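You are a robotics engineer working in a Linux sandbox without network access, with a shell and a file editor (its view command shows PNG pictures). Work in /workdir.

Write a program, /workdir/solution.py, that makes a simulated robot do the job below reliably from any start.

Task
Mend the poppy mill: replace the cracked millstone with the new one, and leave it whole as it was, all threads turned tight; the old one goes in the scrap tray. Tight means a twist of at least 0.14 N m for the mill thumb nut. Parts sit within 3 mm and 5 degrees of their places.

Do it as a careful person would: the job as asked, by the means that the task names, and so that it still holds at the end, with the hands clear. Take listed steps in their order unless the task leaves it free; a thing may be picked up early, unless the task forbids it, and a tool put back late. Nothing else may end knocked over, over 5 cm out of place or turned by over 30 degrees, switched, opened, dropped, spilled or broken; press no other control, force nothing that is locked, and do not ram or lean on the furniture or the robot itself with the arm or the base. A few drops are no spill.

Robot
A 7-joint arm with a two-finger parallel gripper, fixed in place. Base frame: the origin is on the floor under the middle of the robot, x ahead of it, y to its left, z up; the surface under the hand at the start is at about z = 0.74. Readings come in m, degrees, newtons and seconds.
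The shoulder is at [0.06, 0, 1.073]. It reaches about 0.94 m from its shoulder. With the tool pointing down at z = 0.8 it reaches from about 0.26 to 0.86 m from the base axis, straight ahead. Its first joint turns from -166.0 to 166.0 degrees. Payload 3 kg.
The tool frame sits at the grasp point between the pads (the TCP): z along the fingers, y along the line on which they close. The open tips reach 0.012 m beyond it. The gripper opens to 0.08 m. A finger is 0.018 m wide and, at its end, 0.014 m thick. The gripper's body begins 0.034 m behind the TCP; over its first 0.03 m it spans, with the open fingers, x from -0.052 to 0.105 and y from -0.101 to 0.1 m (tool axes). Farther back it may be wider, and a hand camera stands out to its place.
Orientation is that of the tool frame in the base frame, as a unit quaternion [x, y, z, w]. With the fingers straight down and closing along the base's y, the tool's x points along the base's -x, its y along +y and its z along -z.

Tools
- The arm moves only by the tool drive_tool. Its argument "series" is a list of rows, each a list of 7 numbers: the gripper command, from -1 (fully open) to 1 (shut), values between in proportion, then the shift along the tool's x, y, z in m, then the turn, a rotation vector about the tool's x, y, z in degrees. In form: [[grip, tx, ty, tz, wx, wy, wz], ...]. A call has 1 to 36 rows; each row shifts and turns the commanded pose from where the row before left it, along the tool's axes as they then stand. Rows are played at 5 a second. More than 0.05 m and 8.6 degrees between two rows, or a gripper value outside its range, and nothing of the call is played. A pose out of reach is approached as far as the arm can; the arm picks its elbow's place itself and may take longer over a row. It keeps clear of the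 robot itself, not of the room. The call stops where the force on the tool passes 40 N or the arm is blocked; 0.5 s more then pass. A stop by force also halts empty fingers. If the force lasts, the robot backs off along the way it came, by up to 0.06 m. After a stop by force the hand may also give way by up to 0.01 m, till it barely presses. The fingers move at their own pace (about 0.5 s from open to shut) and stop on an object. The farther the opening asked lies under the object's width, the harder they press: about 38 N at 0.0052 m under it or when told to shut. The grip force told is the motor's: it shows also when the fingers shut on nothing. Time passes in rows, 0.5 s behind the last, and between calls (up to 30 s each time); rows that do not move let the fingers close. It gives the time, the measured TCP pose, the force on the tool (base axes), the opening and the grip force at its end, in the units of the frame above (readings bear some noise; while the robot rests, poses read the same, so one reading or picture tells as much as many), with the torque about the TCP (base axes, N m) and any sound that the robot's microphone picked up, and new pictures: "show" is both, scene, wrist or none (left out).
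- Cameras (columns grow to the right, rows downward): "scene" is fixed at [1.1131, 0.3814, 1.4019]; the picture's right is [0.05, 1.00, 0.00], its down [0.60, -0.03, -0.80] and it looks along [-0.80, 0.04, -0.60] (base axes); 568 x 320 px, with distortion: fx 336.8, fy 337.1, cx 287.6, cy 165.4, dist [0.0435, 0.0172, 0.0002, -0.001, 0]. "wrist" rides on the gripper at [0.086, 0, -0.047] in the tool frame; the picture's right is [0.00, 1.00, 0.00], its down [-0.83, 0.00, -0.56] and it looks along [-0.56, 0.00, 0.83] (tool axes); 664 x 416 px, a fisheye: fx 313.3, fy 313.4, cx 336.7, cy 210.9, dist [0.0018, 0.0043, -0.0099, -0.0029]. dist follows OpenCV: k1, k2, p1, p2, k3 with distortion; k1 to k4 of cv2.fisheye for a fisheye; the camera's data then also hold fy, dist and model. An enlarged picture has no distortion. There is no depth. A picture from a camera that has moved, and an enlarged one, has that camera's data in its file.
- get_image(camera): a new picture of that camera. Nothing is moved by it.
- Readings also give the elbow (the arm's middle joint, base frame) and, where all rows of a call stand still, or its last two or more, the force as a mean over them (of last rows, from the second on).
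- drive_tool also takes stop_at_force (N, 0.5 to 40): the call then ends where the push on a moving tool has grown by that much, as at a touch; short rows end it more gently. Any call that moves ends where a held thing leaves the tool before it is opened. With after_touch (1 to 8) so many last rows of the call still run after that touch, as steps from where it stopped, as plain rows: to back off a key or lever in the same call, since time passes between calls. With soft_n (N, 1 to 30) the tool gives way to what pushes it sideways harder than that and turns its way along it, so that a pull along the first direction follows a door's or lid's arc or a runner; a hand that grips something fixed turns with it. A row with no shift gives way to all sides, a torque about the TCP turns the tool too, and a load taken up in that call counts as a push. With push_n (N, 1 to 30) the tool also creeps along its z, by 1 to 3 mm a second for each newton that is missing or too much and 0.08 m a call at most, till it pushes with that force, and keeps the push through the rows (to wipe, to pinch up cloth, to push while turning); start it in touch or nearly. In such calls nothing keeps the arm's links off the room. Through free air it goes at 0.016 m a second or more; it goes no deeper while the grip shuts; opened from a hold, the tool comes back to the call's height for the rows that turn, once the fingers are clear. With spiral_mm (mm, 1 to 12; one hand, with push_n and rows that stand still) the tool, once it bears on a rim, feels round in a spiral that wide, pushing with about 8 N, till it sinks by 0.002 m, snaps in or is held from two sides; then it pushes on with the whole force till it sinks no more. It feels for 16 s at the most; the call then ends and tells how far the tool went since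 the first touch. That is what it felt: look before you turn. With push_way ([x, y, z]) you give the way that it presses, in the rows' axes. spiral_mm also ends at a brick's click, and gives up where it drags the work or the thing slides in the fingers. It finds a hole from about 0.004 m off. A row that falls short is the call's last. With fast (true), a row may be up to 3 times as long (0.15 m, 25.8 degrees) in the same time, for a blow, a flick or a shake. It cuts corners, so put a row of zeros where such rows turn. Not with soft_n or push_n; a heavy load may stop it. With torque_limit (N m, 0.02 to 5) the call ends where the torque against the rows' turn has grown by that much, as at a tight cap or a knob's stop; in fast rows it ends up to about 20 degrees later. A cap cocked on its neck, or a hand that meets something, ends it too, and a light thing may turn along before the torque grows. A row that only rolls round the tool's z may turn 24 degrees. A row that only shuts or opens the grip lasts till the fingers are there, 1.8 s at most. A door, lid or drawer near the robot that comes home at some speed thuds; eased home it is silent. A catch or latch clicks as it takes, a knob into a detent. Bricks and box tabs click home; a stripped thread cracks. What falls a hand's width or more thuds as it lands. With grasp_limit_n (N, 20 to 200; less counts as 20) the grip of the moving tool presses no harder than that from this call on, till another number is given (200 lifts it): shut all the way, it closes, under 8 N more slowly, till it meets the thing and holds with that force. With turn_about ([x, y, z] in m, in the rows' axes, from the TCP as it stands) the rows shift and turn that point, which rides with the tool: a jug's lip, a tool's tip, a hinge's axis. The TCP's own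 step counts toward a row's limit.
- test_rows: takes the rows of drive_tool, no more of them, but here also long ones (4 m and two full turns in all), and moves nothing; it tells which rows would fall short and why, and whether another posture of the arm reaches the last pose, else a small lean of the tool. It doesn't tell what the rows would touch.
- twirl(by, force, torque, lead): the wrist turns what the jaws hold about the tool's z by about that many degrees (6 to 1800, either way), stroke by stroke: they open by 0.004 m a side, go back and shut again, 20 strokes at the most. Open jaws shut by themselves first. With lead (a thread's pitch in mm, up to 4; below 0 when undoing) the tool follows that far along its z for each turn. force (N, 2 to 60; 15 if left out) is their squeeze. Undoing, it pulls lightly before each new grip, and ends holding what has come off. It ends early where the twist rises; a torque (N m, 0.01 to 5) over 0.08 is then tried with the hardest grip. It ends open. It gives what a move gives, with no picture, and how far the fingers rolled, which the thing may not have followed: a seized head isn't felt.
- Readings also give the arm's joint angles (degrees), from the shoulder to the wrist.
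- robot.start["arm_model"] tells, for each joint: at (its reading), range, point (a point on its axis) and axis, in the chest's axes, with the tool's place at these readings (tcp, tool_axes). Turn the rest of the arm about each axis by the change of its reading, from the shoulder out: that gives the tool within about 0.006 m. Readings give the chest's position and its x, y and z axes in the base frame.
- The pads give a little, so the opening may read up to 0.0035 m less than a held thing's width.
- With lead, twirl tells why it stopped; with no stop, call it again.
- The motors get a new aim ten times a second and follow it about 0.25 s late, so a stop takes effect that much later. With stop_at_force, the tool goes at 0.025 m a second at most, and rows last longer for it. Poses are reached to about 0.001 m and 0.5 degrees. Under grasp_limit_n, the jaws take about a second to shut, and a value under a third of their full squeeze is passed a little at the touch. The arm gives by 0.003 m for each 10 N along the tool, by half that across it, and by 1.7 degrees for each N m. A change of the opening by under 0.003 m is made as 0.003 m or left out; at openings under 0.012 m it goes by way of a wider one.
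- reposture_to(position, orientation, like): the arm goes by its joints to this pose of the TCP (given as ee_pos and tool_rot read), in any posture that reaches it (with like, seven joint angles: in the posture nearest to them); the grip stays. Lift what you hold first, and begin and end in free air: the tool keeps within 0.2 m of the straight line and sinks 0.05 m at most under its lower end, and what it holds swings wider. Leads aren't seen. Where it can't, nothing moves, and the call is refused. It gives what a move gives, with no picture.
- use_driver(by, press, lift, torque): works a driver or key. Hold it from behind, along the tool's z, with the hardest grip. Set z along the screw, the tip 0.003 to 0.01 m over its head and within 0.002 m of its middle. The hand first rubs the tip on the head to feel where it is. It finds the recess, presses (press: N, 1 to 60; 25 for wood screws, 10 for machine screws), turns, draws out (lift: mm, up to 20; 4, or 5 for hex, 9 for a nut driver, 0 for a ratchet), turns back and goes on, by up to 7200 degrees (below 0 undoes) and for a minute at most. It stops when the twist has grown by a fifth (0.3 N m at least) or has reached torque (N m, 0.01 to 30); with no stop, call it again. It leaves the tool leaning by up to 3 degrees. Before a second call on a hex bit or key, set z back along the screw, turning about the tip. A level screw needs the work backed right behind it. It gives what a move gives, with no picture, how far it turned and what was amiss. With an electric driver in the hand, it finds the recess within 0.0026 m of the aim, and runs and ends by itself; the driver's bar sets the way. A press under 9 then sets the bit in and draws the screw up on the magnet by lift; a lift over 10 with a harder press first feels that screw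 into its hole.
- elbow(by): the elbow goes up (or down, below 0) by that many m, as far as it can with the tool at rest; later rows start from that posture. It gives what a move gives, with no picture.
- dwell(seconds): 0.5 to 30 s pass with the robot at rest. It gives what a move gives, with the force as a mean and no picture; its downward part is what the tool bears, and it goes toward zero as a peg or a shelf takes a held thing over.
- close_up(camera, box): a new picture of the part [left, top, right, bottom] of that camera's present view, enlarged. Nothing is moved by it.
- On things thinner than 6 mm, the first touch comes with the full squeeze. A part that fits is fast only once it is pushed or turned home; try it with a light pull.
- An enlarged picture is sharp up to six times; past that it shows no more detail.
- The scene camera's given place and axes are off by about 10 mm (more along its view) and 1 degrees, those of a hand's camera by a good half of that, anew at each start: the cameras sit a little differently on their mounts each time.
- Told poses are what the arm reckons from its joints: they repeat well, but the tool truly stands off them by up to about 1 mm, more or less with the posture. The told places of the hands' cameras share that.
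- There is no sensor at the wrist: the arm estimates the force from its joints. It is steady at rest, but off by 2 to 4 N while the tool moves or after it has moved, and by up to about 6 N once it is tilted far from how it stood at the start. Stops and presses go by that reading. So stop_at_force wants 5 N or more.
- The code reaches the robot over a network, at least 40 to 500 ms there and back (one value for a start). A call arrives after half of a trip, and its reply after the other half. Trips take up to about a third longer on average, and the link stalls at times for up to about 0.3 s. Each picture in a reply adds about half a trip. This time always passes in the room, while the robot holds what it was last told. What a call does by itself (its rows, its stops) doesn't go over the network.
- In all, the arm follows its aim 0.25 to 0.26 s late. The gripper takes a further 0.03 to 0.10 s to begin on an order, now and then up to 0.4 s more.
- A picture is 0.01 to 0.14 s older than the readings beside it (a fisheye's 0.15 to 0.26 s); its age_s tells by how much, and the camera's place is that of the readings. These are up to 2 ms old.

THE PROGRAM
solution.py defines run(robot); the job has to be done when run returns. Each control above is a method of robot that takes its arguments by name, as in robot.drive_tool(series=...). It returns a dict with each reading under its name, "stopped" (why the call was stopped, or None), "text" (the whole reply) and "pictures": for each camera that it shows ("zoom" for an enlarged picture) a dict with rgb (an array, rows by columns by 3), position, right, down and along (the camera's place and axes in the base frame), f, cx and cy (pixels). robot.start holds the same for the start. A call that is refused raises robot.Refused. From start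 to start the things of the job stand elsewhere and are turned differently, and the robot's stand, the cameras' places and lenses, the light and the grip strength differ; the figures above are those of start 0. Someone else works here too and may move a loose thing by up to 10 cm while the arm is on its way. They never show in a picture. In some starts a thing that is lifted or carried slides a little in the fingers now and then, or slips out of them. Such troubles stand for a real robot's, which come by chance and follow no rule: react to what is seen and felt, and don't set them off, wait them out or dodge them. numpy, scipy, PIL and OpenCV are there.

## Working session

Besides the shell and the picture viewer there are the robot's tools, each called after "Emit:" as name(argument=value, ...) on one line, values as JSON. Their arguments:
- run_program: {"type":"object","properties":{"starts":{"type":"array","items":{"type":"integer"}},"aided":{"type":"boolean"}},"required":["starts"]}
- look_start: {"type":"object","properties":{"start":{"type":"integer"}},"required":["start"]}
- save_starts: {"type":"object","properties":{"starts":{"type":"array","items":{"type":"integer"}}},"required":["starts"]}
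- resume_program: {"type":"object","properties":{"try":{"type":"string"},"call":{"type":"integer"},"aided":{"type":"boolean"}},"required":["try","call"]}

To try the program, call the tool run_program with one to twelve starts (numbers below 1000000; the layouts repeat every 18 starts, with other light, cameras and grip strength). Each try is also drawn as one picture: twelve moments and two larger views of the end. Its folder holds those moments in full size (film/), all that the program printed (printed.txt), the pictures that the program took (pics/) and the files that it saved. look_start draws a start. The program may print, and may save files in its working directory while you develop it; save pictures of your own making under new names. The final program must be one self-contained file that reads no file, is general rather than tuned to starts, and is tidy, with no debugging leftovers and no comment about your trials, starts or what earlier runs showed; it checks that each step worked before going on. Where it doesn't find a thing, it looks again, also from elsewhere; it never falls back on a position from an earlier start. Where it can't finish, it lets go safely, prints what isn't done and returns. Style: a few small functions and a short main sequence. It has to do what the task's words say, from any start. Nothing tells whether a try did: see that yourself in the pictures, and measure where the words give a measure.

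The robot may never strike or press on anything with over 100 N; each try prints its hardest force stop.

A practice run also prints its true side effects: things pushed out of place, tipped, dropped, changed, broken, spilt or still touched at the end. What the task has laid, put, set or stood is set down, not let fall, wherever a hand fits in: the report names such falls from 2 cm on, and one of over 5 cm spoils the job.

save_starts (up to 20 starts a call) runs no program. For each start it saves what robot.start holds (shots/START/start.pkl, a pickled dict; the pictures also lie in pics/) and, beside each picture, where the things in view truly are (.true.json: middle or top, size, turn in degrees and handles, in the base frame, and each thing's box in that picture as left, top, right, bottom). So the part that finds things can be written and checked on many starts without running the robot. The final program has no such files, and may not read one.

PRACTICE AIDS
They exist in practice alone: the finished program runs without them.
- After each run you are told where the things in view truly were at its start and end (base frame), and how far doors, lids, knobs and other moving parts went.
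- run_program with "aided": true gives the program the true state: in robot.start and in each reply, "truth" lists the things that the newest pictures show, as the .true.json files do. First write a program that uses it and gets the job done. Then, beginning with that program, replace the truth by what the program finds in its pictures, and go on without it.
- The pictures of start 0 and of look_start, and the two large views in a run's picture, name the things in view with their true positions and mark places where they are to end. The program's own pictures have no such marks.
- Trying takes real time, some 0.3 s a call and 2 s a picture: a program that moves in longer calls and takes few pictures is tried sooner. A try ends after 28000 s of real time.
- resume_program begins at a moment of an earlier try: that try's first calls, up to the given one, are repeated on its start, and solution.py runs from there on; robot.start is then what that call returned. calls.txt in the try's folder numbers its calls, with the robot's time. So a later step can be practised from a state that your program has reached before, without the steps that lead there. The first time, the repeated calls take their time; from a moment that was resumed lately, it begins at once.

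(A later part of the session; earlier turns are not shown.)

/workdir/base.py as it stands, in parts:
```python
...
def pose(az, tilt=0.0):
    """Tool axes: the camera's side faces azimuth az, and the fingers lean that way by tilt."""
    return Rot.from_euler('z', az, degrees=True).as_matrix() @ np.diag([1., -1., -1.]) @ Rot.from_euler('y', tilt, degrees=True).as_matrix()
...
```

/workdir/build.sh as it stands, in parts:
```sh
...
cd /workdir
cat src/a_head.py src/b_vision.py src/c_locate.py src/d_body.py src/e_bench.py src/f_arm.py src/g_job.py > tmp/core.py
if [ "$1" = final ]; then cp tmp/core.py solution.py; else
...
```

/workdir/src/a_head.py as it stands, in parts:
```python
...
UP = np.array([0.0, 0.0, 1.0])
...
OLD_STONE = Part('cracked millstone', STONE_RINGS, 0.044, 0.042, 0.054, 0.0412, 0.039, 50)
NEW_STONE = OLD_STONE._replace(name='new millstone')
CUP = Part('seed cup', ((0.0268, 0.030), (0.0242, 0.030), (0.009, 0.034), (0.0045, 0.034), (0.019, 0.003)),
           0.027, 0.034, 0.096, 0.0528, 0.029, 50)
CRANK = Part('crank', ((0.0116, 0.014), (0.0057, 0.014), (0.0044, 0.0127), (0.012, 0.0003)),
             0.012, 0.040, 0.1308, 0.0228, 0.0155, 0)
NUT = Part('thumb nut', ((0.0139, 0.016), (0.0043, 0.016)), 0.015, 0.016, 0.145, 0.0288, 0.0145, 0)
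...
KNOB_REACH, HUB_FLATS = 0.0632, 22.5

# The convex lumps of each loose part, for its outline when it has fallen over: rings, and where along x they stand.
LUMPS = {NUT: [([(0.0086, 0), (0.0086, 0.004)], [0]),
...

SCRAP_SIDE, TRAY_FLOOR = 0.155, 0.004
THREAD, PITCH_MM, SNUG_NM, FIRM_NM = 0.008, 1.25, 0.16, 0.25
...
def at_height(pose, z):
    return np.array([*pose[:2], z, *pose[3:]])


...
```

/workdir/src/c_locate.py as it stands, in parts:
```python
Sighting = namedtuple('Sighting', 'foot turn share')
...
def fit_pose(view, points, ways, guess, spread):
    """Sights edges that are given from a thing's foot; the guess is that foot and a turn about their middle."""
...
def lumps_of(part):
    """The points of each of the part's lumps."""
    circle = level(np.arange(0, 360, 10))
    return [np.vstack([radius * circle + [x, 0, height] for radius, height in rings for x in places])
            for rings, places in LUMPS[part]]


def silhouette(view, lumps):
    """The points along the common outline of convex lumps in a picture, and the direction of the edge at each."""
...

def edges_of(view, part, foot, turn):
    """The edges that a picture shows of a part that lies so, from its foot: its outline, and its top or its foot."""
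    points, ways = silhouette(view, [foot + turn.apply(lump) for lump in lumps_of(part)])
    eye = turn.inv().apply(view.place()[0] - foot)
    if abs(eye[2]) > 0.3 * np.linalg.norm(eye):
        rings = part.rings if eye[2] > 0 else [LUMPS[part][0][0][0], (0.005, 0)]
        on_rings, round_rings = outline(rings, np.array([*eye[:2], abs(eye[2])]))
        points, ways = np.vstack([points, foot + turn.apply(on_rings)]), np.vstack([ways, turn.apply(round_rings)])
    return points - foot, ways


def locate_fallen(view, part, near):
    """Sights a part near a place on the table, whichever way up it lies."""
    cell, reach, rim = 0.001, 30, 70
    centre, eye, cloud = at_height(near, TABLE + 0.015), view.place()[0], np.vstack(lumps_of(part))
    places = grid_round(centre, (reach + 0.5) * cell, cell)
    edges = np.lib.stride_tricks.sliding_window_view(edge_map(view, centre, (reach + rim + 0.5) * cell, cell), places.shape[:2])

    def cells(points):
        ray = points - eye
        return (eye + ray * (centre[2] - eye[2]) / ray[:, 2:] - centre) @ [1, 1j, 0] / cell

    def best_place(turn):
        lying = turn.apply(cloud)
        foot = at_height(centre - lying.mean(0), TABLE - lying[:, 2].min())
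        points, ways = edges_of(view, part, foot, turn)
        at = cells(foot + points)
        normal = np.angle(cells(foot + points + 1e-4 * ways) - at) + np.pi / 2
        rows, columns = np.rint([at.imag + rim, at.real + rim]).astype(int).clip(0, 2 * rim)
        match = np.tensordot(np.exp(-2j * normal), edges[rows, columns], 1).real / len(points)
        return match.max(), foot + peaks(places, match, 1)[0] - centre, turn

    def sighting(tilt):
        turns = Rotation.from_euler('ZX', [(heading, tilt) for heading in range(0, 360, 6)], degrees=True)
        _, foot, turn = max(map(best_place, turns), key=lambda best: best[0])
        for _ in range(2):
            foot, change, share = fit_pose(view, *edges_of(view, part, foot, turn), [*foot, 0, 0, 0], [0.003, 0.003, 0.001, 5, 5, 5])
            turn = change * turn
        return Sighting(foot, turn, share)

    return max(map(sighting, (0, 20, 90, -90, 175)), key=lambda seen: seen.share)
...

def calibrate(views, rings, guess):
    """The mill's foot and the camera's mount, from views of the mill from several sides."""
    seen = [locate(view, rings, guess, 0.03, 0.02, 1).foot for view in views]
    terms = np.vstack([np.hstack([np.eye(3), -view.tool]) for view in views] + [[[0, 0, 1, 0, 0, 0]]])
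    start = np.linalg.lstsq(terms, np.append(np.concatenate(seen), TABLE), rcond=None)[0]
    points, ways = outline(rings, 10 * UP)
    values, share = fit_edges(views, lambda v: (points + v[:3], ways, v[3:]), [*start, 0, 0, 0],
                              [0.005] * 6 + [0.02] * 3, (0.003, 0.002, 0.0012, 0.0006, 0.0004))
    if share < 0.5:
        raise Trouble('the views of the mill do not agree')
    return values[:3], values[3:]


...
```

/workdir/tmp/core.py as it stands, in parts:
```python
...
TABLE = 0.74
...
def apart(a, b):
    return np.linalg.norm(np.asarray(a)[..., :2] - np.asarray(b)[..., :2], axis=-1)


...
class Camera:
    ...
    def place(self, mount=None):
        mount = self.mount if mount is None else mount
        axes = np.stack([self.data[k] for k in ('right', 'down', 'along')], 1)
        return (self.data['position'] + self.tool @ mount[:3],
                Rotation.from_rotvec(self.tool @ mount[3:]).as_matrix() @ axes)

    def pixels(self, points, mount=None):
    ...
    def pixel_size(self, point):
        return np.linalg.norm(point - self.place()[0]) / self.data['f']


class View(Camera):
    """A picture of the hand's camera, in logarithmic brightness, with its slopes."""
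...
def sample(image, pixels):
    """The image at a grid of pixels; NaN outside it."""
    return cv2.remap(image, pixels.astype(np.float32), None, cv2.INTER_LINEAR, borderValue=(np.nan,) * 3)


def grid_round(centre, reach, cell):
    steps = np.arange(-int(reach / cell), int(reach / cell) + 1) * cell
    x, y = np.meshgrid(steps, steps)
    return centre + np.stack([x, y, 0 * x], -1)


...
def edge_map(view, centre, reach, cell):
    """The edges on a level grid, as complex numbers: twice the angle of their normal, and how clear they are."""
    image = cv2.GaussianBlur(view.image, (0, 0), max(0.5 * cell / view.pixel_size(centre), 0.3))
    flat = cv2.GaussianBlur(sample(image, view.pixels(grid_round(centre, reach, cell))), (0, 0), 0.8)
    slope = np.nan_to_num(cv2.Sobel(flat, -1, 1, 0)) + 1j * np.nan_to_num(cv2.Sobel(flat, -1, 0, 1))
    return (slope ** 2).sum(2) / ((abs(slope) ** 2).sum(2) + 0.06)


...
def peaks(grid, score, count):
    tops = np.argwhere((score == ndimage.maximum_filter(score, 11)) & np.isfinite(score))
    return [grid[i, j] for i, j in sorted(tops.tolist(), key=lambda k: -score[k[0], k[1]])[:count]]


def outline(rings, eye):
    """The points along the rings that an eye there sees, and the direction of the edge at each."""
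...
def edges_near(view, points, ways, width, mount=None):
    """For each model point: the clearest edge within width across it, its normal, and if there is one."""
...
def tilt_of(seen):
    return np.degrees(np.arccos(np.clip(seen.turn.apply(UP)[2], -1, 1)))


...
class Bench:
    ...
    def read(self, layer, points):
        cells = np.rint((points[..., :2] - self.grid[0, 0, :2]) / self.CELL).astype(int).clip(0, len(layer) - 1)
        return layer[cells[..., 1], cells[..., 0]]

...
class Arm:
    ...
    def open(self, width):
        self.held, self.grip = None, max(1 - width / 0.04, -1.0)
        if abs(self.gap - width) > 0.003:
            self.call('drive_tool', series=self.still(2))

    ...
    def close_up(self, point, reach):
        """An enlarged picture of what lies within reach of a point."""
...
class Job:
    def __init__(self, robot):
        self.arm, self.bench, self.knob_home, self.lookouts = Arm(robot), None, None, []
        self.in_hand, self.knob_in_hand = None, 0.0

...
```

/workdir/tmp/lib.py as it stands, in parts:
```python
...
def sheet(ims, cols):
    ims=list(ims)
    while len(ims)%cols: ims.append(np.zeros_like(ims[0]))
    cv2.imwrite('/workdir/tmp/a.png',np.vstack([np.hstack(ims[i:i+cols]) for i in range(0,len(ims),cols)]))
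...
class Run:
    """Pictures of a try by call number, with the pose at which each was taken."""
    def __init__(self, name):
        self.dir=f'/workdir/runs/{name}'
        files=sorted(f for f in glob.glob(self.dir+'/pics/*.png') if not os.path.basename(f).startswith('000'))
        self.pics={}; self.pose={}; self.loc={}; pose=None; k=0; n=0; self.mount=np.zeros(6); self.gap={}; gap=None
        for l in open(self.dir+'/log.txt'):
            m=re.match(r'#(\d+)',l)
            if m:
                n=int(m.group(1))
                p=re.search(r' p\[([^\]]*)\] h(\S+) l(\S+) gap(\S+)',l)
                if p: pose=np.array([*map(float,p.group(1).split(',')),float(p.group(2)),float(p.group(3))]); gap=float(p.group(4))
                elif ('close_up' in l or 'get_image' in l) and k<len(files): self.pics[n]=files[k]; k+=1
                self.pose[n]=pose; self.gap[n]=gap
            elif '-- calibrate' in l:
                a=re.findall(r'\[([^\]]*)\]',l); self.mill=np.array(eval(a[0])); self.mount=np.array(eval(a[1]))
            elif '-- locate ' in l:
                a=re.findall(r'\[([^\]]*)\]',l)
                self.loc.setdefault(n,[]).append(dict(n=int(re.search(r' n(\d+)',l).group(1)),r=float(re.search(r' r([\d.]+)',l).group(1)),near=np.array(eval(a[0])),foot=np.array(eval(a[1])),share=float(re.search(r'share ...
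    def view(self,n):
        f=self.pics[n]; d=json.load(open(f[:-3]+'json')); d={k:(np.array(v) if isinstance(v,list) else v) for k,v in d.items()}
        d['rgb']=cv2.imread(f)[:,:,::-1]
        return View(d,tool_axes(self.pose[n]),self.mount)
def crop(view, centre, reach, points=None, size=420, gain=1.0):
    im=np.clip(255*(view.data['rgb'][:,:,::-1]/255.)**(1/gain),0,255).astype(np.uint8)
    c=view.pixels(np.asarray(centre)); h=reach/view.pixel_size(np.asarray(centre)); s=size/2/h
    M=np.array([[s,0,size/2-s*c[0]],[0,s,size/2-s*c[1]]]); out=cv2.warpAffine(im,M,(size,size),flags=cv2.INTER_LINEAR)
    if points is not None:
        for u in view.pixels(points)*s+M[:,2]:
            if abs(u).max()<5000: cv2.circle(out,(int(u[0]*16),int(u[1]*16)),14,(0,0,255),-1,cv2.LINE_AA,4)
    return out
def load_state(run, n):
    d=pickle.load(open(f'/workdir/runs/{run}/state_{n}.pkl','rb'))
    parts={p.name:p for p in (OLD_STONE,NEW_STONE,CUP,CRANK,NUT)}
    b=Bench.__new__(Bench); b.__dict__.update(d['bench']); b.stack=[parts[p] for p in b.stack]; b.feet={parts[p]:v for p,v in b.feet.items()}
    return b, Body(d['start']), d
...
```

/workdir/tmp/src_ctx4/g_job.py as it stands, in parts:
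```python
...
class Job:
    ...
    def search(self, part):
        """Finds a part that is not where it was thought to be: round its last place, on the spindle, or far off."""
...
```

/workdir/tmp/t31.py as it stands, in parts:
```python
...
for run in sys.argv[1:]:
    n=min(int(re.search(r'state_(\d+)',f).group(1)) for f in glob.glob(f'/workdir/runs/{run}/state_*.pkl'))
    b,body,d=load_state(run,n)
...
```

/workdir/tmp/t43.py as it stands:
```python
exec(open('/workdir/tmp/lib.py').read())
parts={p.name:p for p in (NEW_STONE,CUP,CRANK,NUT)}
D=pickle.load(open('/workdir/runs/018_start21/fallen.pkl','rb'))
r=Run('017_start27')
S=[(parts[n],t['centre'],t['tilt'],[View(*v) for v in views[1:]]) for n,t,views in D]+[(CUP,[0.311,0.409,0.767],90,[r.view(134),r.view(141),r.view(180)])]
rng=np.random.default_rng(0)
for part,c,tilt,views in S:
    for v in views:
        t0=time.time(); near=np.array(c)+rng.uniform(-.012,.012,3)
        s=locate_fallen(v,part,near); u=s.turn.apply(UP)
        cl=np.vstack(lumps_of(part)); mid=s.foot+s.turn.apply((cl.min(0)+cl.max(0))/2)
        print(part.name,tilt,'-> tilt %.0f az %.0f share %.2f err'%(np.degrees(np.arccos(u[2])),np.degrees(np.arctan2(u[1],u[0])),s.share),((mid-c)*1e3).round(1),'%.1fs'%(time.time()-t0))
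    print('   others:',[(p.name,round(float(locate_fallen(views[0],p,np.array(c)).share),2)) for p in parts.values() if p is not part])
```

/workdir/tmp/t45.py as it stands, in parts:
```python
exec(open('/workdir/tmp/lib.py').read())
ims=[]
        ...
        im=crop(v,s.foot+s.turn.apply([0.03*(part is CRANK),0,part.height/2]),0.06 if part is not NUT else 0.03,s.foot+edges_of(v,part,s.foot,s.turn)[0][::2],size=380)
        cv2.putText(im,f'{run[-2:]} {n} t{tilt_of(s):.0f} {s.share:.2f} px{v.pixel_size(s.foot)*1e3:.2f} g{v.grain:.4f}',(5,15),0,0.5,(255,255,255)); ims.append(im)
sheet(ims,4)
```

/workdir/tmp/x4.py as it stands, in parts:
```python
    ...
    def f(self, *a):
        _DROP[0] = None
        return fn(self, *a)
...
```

```bash
cd /workdir; cp -r src tmp/src_ctx5; python - <<'E'
import re
p='src/a_head.py'; s=open(p).read()
old=s[s.index("# The convex lumps of each loose part"):s.index("SCRAP_SIDE, TRAY_FLOOR")]
new='''# For a part that has fallen over: its convex lumps, as rings and where along x they stand, and its rings from below.
LUMPS = {NUT: [([(0.0086, 0), (0.0086, 0.004)], [0]),
               ([(0.0139, 0.004), (0.0146, 0.005), (0.0146, 0.015), (0.0139, 0.016)], [0])],
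         CUP: [([(0.019, 0), (0.027, 0.009), (0.027, 0.03)], [0]), ([(0.009, 0.03), (0.009, 0.034)], [0])],
         CRANK: [([(0.012, 0), (0.012, 0.0135)], [0]), ([(0.006, 0.0005), (0.006, 0.0045)], [0, 0.066]),
                 ([(0.0065, 0.0045), (0.01, 0.0145), (0.011, 0.0315), (0.008, 0.04)], [KNOB_REACH])]}
UNDERSIDE = {NUT: ((0.0139, -0.004), (0.0086, 0), (0.0045, 0)), CUP: ((0.019, 0), (0.005, 0)), CRANK: ((0.005, 0),)}
for stone in (OLD_STONE, NEW_STONE):
    LUMPS[stone] = [([(0.044, 0), (0.044, 0.0195), (0.041, 0.0225)], [0]), ([(0.021, 0.0225), (0.021, 0.042)], [0])]
    UNDERSIDE[stone] = ((0.044, 0), (0.005, 0))

'''
s=s.replace(old,new); open(p,'w').write(s)

p='src/c_locate.py'; s=open(p).read()
old=s[s.index("def edges_of(view"):s.index("def calibrate(")]
new='''def edges_of(view, part, foot, turn):
    """The edges that a picture shows of a part that lies so, from its foot: its outline, and its top or its underside."""
    points, ways = silhouette(view, [foot + turn.apply(lump) for lump in lumps_of(part)])
    eye = turn.inv().apply(view.place()[0] - foot)
    if abs(eye[2]) > 0.3 * np.linalg.norm(eye):
        mirror = [1, 1, np.sign(eye[2])]
        on_rings, round_rings = outline(part.rings if eye[2] > 0 else UNDERSIDE[part], eye * mirror)
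        points, ways = np.vstack([points, foot + turn.apply(on_rings * mirror)]), np.vstack([ways, turn.apply(round_rings)])
    return points - foot, ways


def locate_fallen(view, part, near):
    """Sights a part that lies near a point, on a floor at that point's height, whichever way up."""
    cell, reach, rim = 0.001, 30, 70
    centre, eye, cloud = near + 0.015 * UP, view.place()[0], np.vstack(lumps_of(part))
    places = grid_round(centre, (reach + 0.5) * cell, cell)
    edges = np.lib.stride_tricks.sliding_window_view(edge_map(view, centre, (reach + rim + 0.5) * cell, cell), places.shape[:2])

    def cells(points):
        ray = points - eye
        return (eye + ray * (centre[2] - eye[2]) / ray[:, 2:] - centre) @ [1, 1j, 0] / cell

    def best_place(turn):
        lying = turn.apply(cloud)
        foot = at_height(centre - lying.mean(0), near[2] - lying[:, 2].min())
        points, ways = edges_of(view, part, foot, turn)
        at = cells(foot + points)
        normal = np.angle(cells(foot + points + 1e-4 * ways) - at) + np.pi / 2
        rows, columns = np.rint([at.imag + rim, at.real + rim]).astype(int).clip(0, 2 * rim)
        match = np.tensordot(np.exp(-2j * normal), edges[rows, columns], 1).real / len(points)
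        return match.max(), foot + peaks(places, match, 1)[0] - centre, turn

    def sighting(tilt, give):
        turns = Rotation.from_euler('ZX', [(heading, tilt) for heading in range(0, 360, 6)], degrees=True)
        _, foot, turn = max(map(best_place, turns), key=lambda best: best[0])
        for _ in range(2):
            spread = [0.003, 0.003, 0.001, give, give, 5]
            foot, change, share = fit_pose(view, *edges_of(view, part, foot, turn), [*foot, 0, 0, 0], spread)
            turn = change * turn
        return Sighting(foot, turn, share - 0.01 * give)

    return max((sighting(*lie) for lie in ((0, GIVE), (20, 5), (90, 2), (-90, 2), (180, GIVE))), key=lambda seen: seen.share)


def changes(before, now):
    """The pixels at which a picture differs from an earlier one from the same place, by more than a small shift."""
    first, second = (cv2.GaussianBlur(view.image, (0, 0), 1.0) for view in (before, now))
    second -= np.median(second - first, (0, 1))
    bounds = cv2.erode(first, np.ones((5, 5))), cv2.dilate(first, np.ones((5, 5)))
    return (np.linalg.norm(second - np.clip(second, *bounds), axis=2) > 0.1).astype(np.float32)


GIVE = 0.5


'''
s=s.replace(old,new); open(p,'w').write(s)
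E
cat > tmp/t46.py <<'E'
exec(open('/workdir/tmp/lib.py').read())
ims=[]
for run,state,part in (('021_start0',None,NUT),('021_start1',None,NUT),('021_start3',None,NUT),('021_start2',None,CRANK)):
    r=Run(run); states=sorted(int(f.split('_')[-1][:-4]) for f in glob.glob(r.dir+'/state_*.pkl'))
    log=open(r.dir+'/log.txt').read()
    ns=[int(m) for m in re.findall(r'#(\d+) get_image.*\n#\d+ close_up.*\n.*locate_fallen',log)][:4]
    for n in ns:
        b,body,d=load_state(run,max(s for s in states if s<n))
        now=r.view(n)
        p,q,data,tool=min(d['lookouts'],key=lambda l:np.linalg.norm(l[0][:3]-r.pose[n][:3]))
        before=View(data,tool,d['mount'])
        grid=b.grid+0.01*UP
        ch=changes(before,now)
        c=ndimage.gaussian_filter(np.nan_to_num(sample(ch,now.pixels(grid))),2.5)*b.read(b.top,grid)
        sp=peaks(grid,np.where(c>0.02,c,-np.inf),6)
        print(run,n,[(s[:2].round(2).tolist(),round(float(b.read(c,s)),2)) for s in sp])
        im=now.data['rgb'][:,:,::-1].copy(); im[ch>0]=(255,0,255); ims.append(cv2.resize(im,None,fx=.6,fy=.6,interpolation=cv2.INTER_AREA))
sheet(ims,4)
E
python tmp/t46.py
```

```text
021_start0 87 [([0.11, 0.52], 0.83), ([0.29, 0.53], 0.66), ([-0.11, 0.96], 0.11), ([0.22, 0.47], 0.09), ([-0.0, 0.41], 0.06), ([0.19, 0.42], 0.04)]
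021_start0 112 [([0.43, 0.37], 0.85), ([0.28, 0.53], 0.65), ([-0.23, 0.68], 0.36), ([-0.24, 0.44], 0.34), ([-0.23, 0.53], 0.32), ([-0.23, 0.79], 0.31)]
021_start0 139 [([0.43, 0.37], 0.85), ([0.28, 0.53], 0.65), ([-0.23, 0.68], 0.24), ([-0.11, 0.96], 0.2), ([-0.24, 0.55], 0.2), ([-0.24, 0.39], 0.17)]
021_start0 201 [([0.37, 0.33], 0.98), ([0.3, 0.51], 0.69), ([0.36, 0.49], 0.5), ([-0.11, 0.96], 0.26), ([0.14, 0.89], 0.11), ([0.1, 0.33], 0.1)]
021_start1 121 [([0.15, 1.0], 0.98), ([0.2, 0.5], 0.82), ([0.85, 0.63], 0.78), ([0.4, 0.56], 0.67), ([0.17, 0.33], 0.56), ([0.1, 0.33], 0.52)]
021_start1 177 [([0.19, 0.47], 0.98), ([0.15, 1.0], 0.98), ([0.05, 0.34], 0.7), ([0.4, 0.56], 0.68), ([0.1, 0.34], 0.66), ([0.17, 0.33], 0.58)]
021_start1 246 [([0.39, 0.54], 0.97), ([-0.02, 0.48], 0.92), ([0.15, 0.96], 0.92), ([0.16, 0.48], 0.85), ([0.22, 0.32], 0.76), ([0.1, 0.34], 0.76)]
021_start1 254 [([0.36, 0.57], 0.98), ([-0.02, 0.48], 0.92), ([0.01, 0.46], 0.92), ([0.16, 0.47], 0.88), ([0.14, 0.33], 0.67), ([0.32, 0.47], 0.24)]
021_start3 88 [([0.61, 0.12], 0.83), ([0.13, 0.46], 0.72), ([0.67, 0.22], 0.67), ([0.22, 0.23], 0.38), ([0.69, 0.74], 0.29), ([0.63, -0.18], 0.27)]
021_start3 106 [([0.61, 0.12], 0.9), ([0.67, 0.22], 0.73), ([0.13, 0.46], 0.72), ([0.6, 0.26], 0.55), ([0.68, 0.74], 0.53), ([0.48, 0.81], 0.46)]
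021_start3 114 [([1.08, 0.39], 0.93), ([1.03, 0.43], 0.85), ([0.61, 0.12], 0.75), ([0.66, 0.28], 0.62), ([0.45, 0.0], 0.22), ([0.27, 0.19], 0.21)]
021_start3 122 [([0.7, 0.18], 0.71), ([0.61, 0.11], 0.71), ([0.66, 0.77], 0.56), ([0.13, 0.46], 0.52), ([0.16, 0.3], 0.32), ([0.18, 0.52], 0.31)]
021_start2 110 [([0.23, 0.39], 0.96), ([0.47, 0.45], 0.89), ([0.32, 0.58], 0.65), ([0.21, 0.62], 0.22), ([-0.19, 0.46], 0.08), ([0.41, 0.92], 0.07)]
021_start2 223 [([0.51, 0.56], 1.0), ([0.29, 0.53], 1.0), ([0.43, 0.55], 1.0), ([0.11, 0.44], 0.96), ([0.47, 0.45], 0.88), ([-0.16, 1.01], 0.72)]
021_start2 231 [([0.31, 0.52], 1.0), ([0.59, 0.56], 1.0), ([0.51, 0.56], 1.0), ([0.45, 0.55], 0.99), ([0.12, 0.44], 0.96), ([0.47, 0.45], 0.86)]
021_start2 259 [([0.55, 0.42], 1.0), ([0.29, 0.53], 1.0), ([0.42, 0.55], 1.0), ([0.11, 0.44], 0.97), ([0.56, 0.52], 0.71), ([-0.16, 1.02], 0.69)]
```

View /workdir/tmp/a.png

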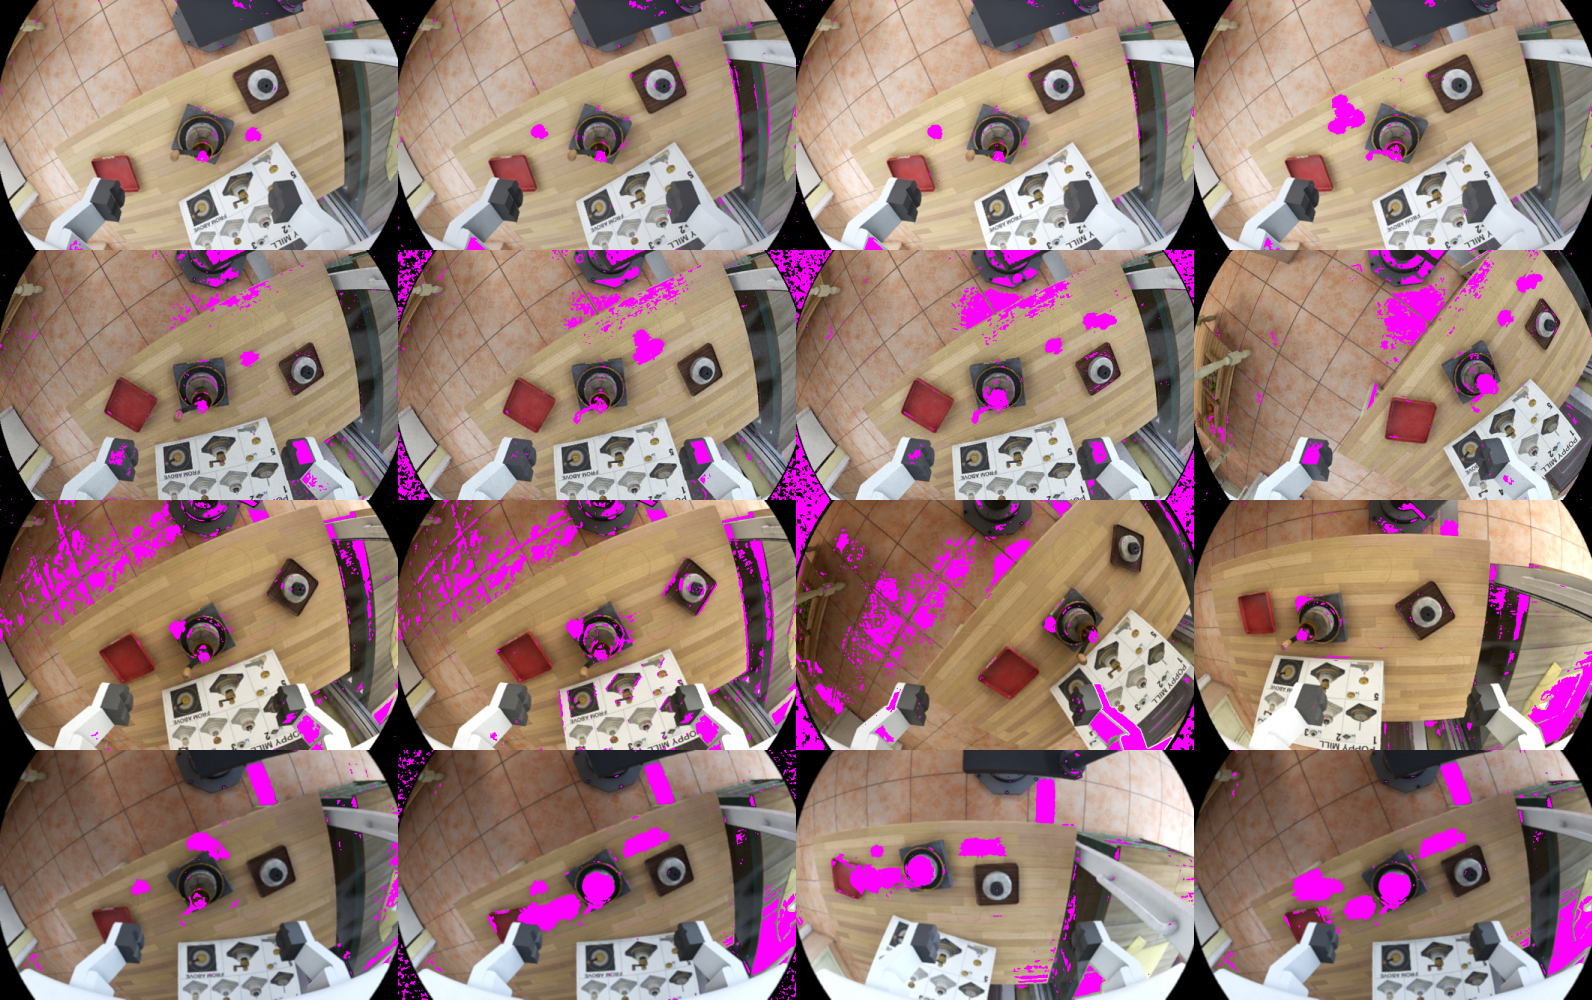

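```bash
cd /workdir; cat > tmp/t47.py <<'E'
exec(open('/workdir/tmp/lib.py').read())
import builtins
def all_lies(v,part,near):
    global max
    keep=[]
    def spy(*a,**k):
        if len(a)==1 and 'key' in k and not isinstance(a[0],(list,tuple,map)):
            l=list(a[0]); keep[:]=l; return builtins.max(l,**k)
        return builtins.max(*a,**k)
    max=spy
    s=locate_fallen(v,part,near); max=builtins.max
    return s,keep
for spec in sys.argv[1:]:
    run,calls=spec.split(':'); r=Run(run); log=open(r.dir+'/log.txt').read()
    for n in map(int,calls.split(',')):
        m=re.search(rf'#{n} close_up.*\n.*locate_fallen (.*) near(\[[^\]]*\]) -> (\[[^\]]*\])',log)
        part={p.name:p for p in LUMPS}[m.group(1)]; near=np.array(eval(m.group(2))); v=r.view(n)
        for z in (0,0.03) if apart(near,r.mill)<0.13 else (0,):
            s,keep=all_lies(v,part,at_height(near,TABLE+z))
            print(run,n,part.name,z,' '.join(f't{tilt_of(k):.0f}:{k.share:.2f}' for k in keep),'=>',round(tilt_of(s)),s.foot.round(3).tolist())
E
python tmp/t47.py 021_start0:88,113,117,140,144,89,114,202 021_start1:122,178 021_start2:111,115,235,260,369 021_start3:89,107,115,123,124,109; sed -i 's/near=np.array(c)+rng.uniform(-.012,.012,3)/near=at_height(np.array(c)+rng.uniform(-.012,.012,3),TABLE)/; s/p,np.array(c)).share/p,at_height(np.array(c),TABLE)).share/' tmp/t43.py; python tmp/t43.py
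```

```text
021_start0 88 thumb nut 0 t0:0.57 t7:0.53 t90:0.20 t88:0.23 t180:0.59 => 180 [0.112, 0.526, 0.756]
021_start0 113 thumb nut 0 t0:0.66 t7:0.56 t91:0.27 t91:0.26 t180:0.66 => 180 [0.438, 0.371, 0.756]
021_start0 117 thumb nut 0 t0:0.65 t8:0.60 t90:0.26 t90:0.23 t180:0.68 => 180 [0.438, 0.371, 0.756]
021_start0 140 thumb nut 0 t0:0.65 t7:0.60 t89:0.22 t91:0.32 t180:0.65 => 180 [0.443, 0.367, 0.756]
021_start0 144 thumb nut 0 t0:0.67 t7:0.64 t91:0.32 t90:0.29 t180:0.67 => 0 [0.441, 0.366, 0.74]
021_start0 89 thumb nut 0 t0:0.43 t30:0.47 t90:0.34 t90:0.37 t180:0.33 => 30 [0.291, 0.524, 0.744]
021_start0 89 thumb nut 0.03 t0:0.39 t16:0.48 t87:0.40 t87:0.41 t180:0.35 => 16 [0.279, 0.508, 0.773]
021_start0 114 thumb nut 0 t0:0.44 t29:0.56 t89:0.38 t89:0.37 t180:0.34 => 29 [0.291, 0.525, 0.744]
021_start0 114 thumb nut 0.03 t0:0.44 t16:0.49 t87:0.45 t88:0.41 t180:0.35 => 16 [0.279, 0.508, 0.773]
021_start0 202 crank 0 t0:0.26 t18:0.18 t90:0.12 t86:0.85 t180:0.22 => 86 [0.383, 0.294, 0.752]
021_start1 122 thumb nut 0 t0:0.68 t18:0.42 t91:0.22 t91:0.18 t180:0.50 => 0 [0.194, 0.502, 0.74]
021_start1 178 crank 0 t0:0.67 t14:0.54 t93:0.25 t88:0.19 t180:0.46 => 0 [0.184, 0.428, 0.74]
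021_start2 111 crank 0 t0:0.66 t10:0.51 t92:0.36 t91:0.28 t180:0.46 => 0 [0.238, 0.378, 0.74]
021_start2 111 crank 0.03 t0:0.42 t20:0.25 t91:0.23 t93:0.20 t180:0.31 => 0 [0.236, 0.375, 0.769]
021_start2 115 crank 0 t0:0.26 t20:0.17 t94:0.56 t94:0.53 t180:0.28 => 94 [0.207, 0.529, 0.753]
021_start2 115 crank 0.03 t0:0.12 t20:0.17 t94:0.53 t94:0.53 t180:0.30 => 94 [0.217, 0.449, 0.783]
021_start2 235 cracked millstone 0 t0:0.37 t19:0.71 t92:0.39 t92:0.41 t180:0.39 => 19 [0.563, 0.555, 0.753]
021_start2 260 cracked millstone 0 t1:0.71 t23:0.35 t91:0.32 t91:0.33 t180:0.31 => 1 [0.562, 0.416, 0.739]
021_start2 369 crank 0 t1:0.74 t6:0.54 t92:0.24 t91:0.21 t180:0.41 => 1 [0.18, 0.496, 0.741]
021_start2 369 crank 0.03 t0:0.45 t8:0.45 t87:0.19 t91:0.25 t180:0.32 => 8 [0.183, 0.485, 0.772]
021_start3 89 thumb nut 0 t0:0.42 t19:0.49 t90:0.23 t89:0.20 t180:0.30 => 19 [0.607, 0.115, 0.743]
021_start3 89 thumb nut 0.03 t0:0.69 t19:0.38 t90:0.15 t90:0.15 t180:0.40 => 0 [0.592, 0.116, 0.77]
021_start3 107 thumb nut 0 t0:0.43 t19:0.50 t90:0.20 t90:0.25 t180:0.26 => 19 [0.607, 0.116, 0.743]
021_start3 107 thumb nut 0.03 t0:0.66 t20:0.32 t90:0.18 t90:0.17 t180:0.41 => 0 [0.591, 0.115, 0.77]
021_start3 115 thumb nut 0 t0:0.38 t12:0.49 t90:0.22 t90:0.25 t180:0.27 => 12 [0.601, 0.126, 0.743]
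021_start3 115 thumb nut 0.03 t0:0.80 t0:0.76 t90:0.23 t90:0.26 t180:0.47 => 0 [0.591, 0.115, 0.77]
021_start3 123 thumb nut 0 t0:0.45 t10:0.54 t89:0.40 t89:0.32 t180:0.34 => 10 [0.608, 0.106, 0.743]
021_start3 123 thumb nut 0.03 t0:0.80 t9:0.69 t89:0.23 t89:0.21 t180:0.54 => 0 [0.592, 0.116, 0.77]
021_start3 124 thumb nut 0 t0:0.26 t16:0.27 t86:0.52 t87:0.51 t180:0.20 => 86 [0.724, 0.161, 0.754]
021_start3 124 thumb nut 0.03 t0:0.24 t16:0.26 t88:0.36 t88:0.38 t180:0.26 => 88 [0.703, 0.164, 0.784]
021_start3 109 thumb nut 0 t0:0.20 t15:0.19 t90:0.67 t90:0.67 t180:0.25 => 90 [0.107, 0.452, 0.755]
thumb nut 90 -> tilt 90 az 164 share 0.77 err [-0.5 -1.1  0.8] 1.0s
thumb nut 90 -> tilt 90 az 163 share 0.78 err [-0.4 -0.7  1. ] 1.0s
thumb nut 90 -> tilt 90 az 163 share 0.61 err [-0.3 -0.2  0. ] 1.1s
   others: [('new millstone', 0.27), ('seed cup', 0.34), ('crank', 0.21)]
crank 87 -> tilt 86 az -102 share 0.79 err [-1.  -0.6  1.1] 2.1s
crank 87 -> tilt 96 az -101 share 0.64 err [-0.6  0.9 -0.4] 2.0s
crank 87 -> tilt 86 az -101 share 0.81 err [-0.2  0.1  0.7] 2.2s
   others: [('new millstone', 0.23), ('seed cup', 0.29), ('thumb nut', 0.41)]
seed cup 0 -> tilt 0 az 142 share 0.94 err [-0.5 -0.6 -0.3] 1.7s
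seed cup 0 -> tilt 0 az -161 share 0.97 err [-0.7 -0.6  0.1] 1.7s
seed cup 0 -> tilt 0 az -66 share 0.97 err [-0.3 -0.5  0.1] 1.8s
   others: [('new millstone', 0.17), ('crank', 0.24), ('thumb nut', 0.35)]
new millstone 17 -> tilt 17 az -133 share 0.84 err [ 0.3 -1.  -0.8] 2.4s
new millstone 17 -> tilt 17 az -134 share 0.90 err [-0.1 -0.5  0. ] 2.2s
new millstone 17 -> tilt 17 az -133 share 0.89 err [-0.1 -0.4 -0.2] 2.4s
   others: [('seed cup', 0.41), ('crank', 0.16), ('thumb nut', 0.31)]
seed cup 90 -> tilt 91 az 74 share 0.85 err [ 0.  -0.4 -0.5] 1.9s
seed cup 90 -> tilt 90 az 73 share 0.76 err [-0.3  0.2 -0.1] 1.8s
seed cup 90 -> tilt 90 az 73 share 0.77 err [ 0.3  0.2 -0.3] 2.1s
   others: [('new millstone', 0.16), ('crank', 0.22), ('thumb nut', 0.44)]
```

```bash
cd /workdir; cat > tmp/t48.py <<'E'
exec(open('/workdir/tmp/t47.py').read().split('for spec')[0])
ims=[]
for run,n,z in (('021_start0',88,0),('021_start0',144,0),('021_start1',122,0),('021_start3',123,0.03)):
    r=Run(run); log=open(r.dir+'/log.txt').read()
    m=re.search(rf'#{n} close_up.*\n.*locate_fallen (.*) near(\[[^\]]*\]) -> (\[[^\]]*\])',log)
    near=np.array(eval(m.group(2))); v=r.view(n)
    s,keep=all_lies(v,NUT,at_height(near,TABLE+z))
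    for s in (keep[0],keep[-1]):
        p,w=edges_of(v,NUT,s.foot,s.turn); p=p+s.foot
        at,nm,ok=edges_near(v,p,w,0.0004); ok&=abs(((v.pixels(p)-at)*nm).sum(1))<1.5
        c=s.foot+s.turn.apply([0,0,.008]); size=400
        im=crop(v,c,0.021,None,size=size,gain=1.3); cc=v.pixels(c); sc=size/2/(0.021/v.pixel_size(c))
        for u,o in zip((v.pixels(p)-cc)*sc+size/2,ok): cv2.circle(im,(int(u[0]),int(u[1])),2,(0,255,0) if o else (0,0,255),-1)
        cv2.putText(im,f'{n} t{tilt_of(s):.0f} {s.share:.2f}',(5,15),0,0.5,(255,255,255)); ims.append(im)
sheet(ims,4)
E
python tmp/t48.py
```

```text
(no output)
```

View /workdir/tmp/a.png

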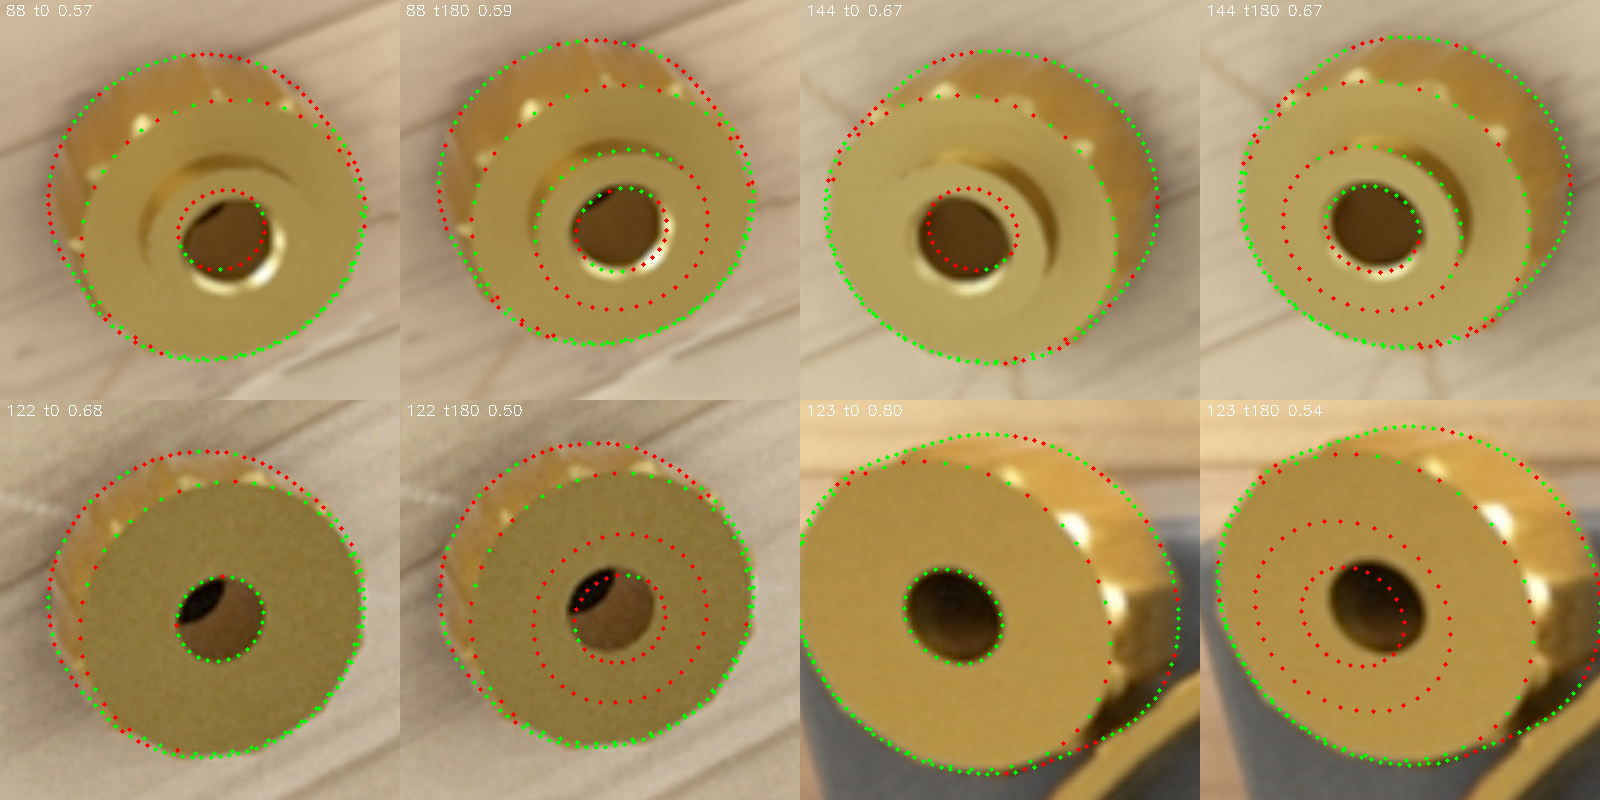

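```bash
cd /workdir; for m in "((0.0139, -0.004), (0.0083, 0), (0.0043, -0.001))" "((0.0139, -0.004), (0.0083, 0), (0.0087, -0.004), (0.0043, -0.001))" "((0.0139, -0.004), (0.0043, -0.001))"; do python - "$m" <<'E'
import sys,re
p='/workdir/src/a_head.py'; s=open(p).read()
s=re.sub(r"UNDERSIDE = \{NUT: .*?\)\), CUP", "UNDERSIDE = {NUT: "+sys.argv[1]+", CUP", s); open(p,'w').write(s)
E
echo "$m"; python tmp/t47.py 021_start0:88,113,117,140,144 021_start1:122 021_start3:89,115,123 | grep -v "start3.*nut 0 " | cut -c1-90; done
```

```text
((0.0139, -0.004), (0.0083, 0), (0.0043, -0.001))
021_start0 88 thumb nut 0 t0:0.57 t7:0.53 t90:0.20 t88:0.23 t180:0.66 => 180 [0.112, 0.526
021_start0 113 thumb nut 0 t0:0.66 t7:0.56 t91:0.27 t91:0.26 t180:0.69 => 180 [0.438, 0.37
021_start0 117 thumb nut 0 t0:0.65 t8:0.60 t90:0.26 t90:0.23 t180:0.72 => 180 [0.438, 0.37
021_start0 140 thumb nut 0 t0:0.65 t7:0.60 t89:0.22 t91:0.32 t180:0.71 => 180 [0.443, 0.36
021_start0 144 thumb nut 0 t0:0.67 t7:0.64 t91:0.32 t90:0.29 t180:0.75 => 180 [0.443, 0.36
021_start1 122 thumb nut 0 t0:0.68 t18:0.42 t91:0.20 t91:0.19 t180:0.51 => 0 [0.194, 0.502
021_start3 89 thumb nut 0.03 t0:0.69 t19:0.38 t90:0.15 t90:0.15 t180:0.45 => 0 [0.592, 0.1
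021_start3 115 thumb nut 0.03 t0:0.80 t0:0.76 t90:0.23 t90:0.26 t180:0.47 => 0 [0.591, 0.1
021_start3 123 thumb nut 0.03 t0:0.80 t9:0.69 t89:0.23 t89:0.21 t180:0.54 => 0 [0.592, 0.1
((0.0139, -0.004), (0.0083, 0), (0.0087, -0.004), (0.0043, -0.001))
021_start0 88 thumb nut 0 t0:0.57 t7:0.53 t90:0.20 t88:0.23 t180:0.65 => 180 [0.112, 0.526
021_start0 113 thumb nut 0 t0:0.66 t7:0.56 t91:0.27 t91:0.26 t180:0.66 => 180 [0.438, 0.37
021_start0 117 thumb nut 0 t0:0.65 t8:0.60 t90:0.26 t90:0.23 t180:0.71 => 180 [0.438, 0.37
021_start0 140 thumb nut 0 t0:0.65 t7:0.60 t89:0.22 t91:0.32 t180:0.68 => 180 [0.443, 0.36
021_start0 144 thumb nut 0 t0:0.67 t7:0.64 t91:0.32 t90:0.29 t180:0.69 => 180 [0.443, 0.36
021_start1 122 thumb nut 0 t0:0.68 t18:0.42 t91:0.18 t91:0.17 t180:0.44 => 0 [0.194, 0.502
021_start3 89 thumb nut 0.03 t0:0.69 t19:0.38 t90:0.15 t90:0.15 t180:0.39 => 0 [0.592, 0.1
021_start3 115 thumb nut 0.03 t0:0.80 t0:0.76 t90:0.23 t90:0.26 t180:0.46 => 0 [0.591, 0.1
021_start3 123 thumb nut 0.03 t0:0.80 t9:0.69 t89:0.23 t89:0.21 t180:0.51 => 0 [0.592, 0.1
((0.0139, -0.004), (0.0043, -0.001))
021_start0 88 thumb nut 0 t0:0.57 t7:0.53 t90:0.20 t88:0.23 t180:0.70 => 180 [0.112, 0.526
021_start0 113 thumb nut 0 t0:0.66 t7:0.56 t91:0.27 t91:0.26 t180:0.75 => 180 [0.438, 0.37
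021_start0 117 thumb nut 0 t0:0.65 t8:0.60 t90:0.26 t90:0.23 t180:0.78 => 180 [0.438, 0.37
021_start0 140 thumb nut 0 t0:0.65 t7:0.60 t89:0.22 t91:0.32 t180:0.78 => 180 [0.443, 0.36
021_start0 144 thumb nut 0 t0:0.67 t7:0.64 t91:0.32 t90:0.29 t180:0.77 => 180 [0.443, 0.36
021_start1 122 thumb nut 0 t0:0.68 t18:0.42 t91:0.18 t91:0.18 t180:0.64 => 0 [0.194, 0.502
021_start3 89 thumb nut 0.03 t0:0.69 t19:0.38 t90:0.15 t90:0.15 t180:0.56 => 0 [0.592, 0.1
021_start3 115 thumb nut 0.03 t0:0.80 t0:0.76 t90:0.23 t90:0.26 t180:0.57 => 0 [0.591, 0.1
021_start3 123 thumb nut 0.03 t0:0.80 t9:0.69 t89:0.23 t89:0.21 t180:0.65 => 0 [0.592, 0.1
```

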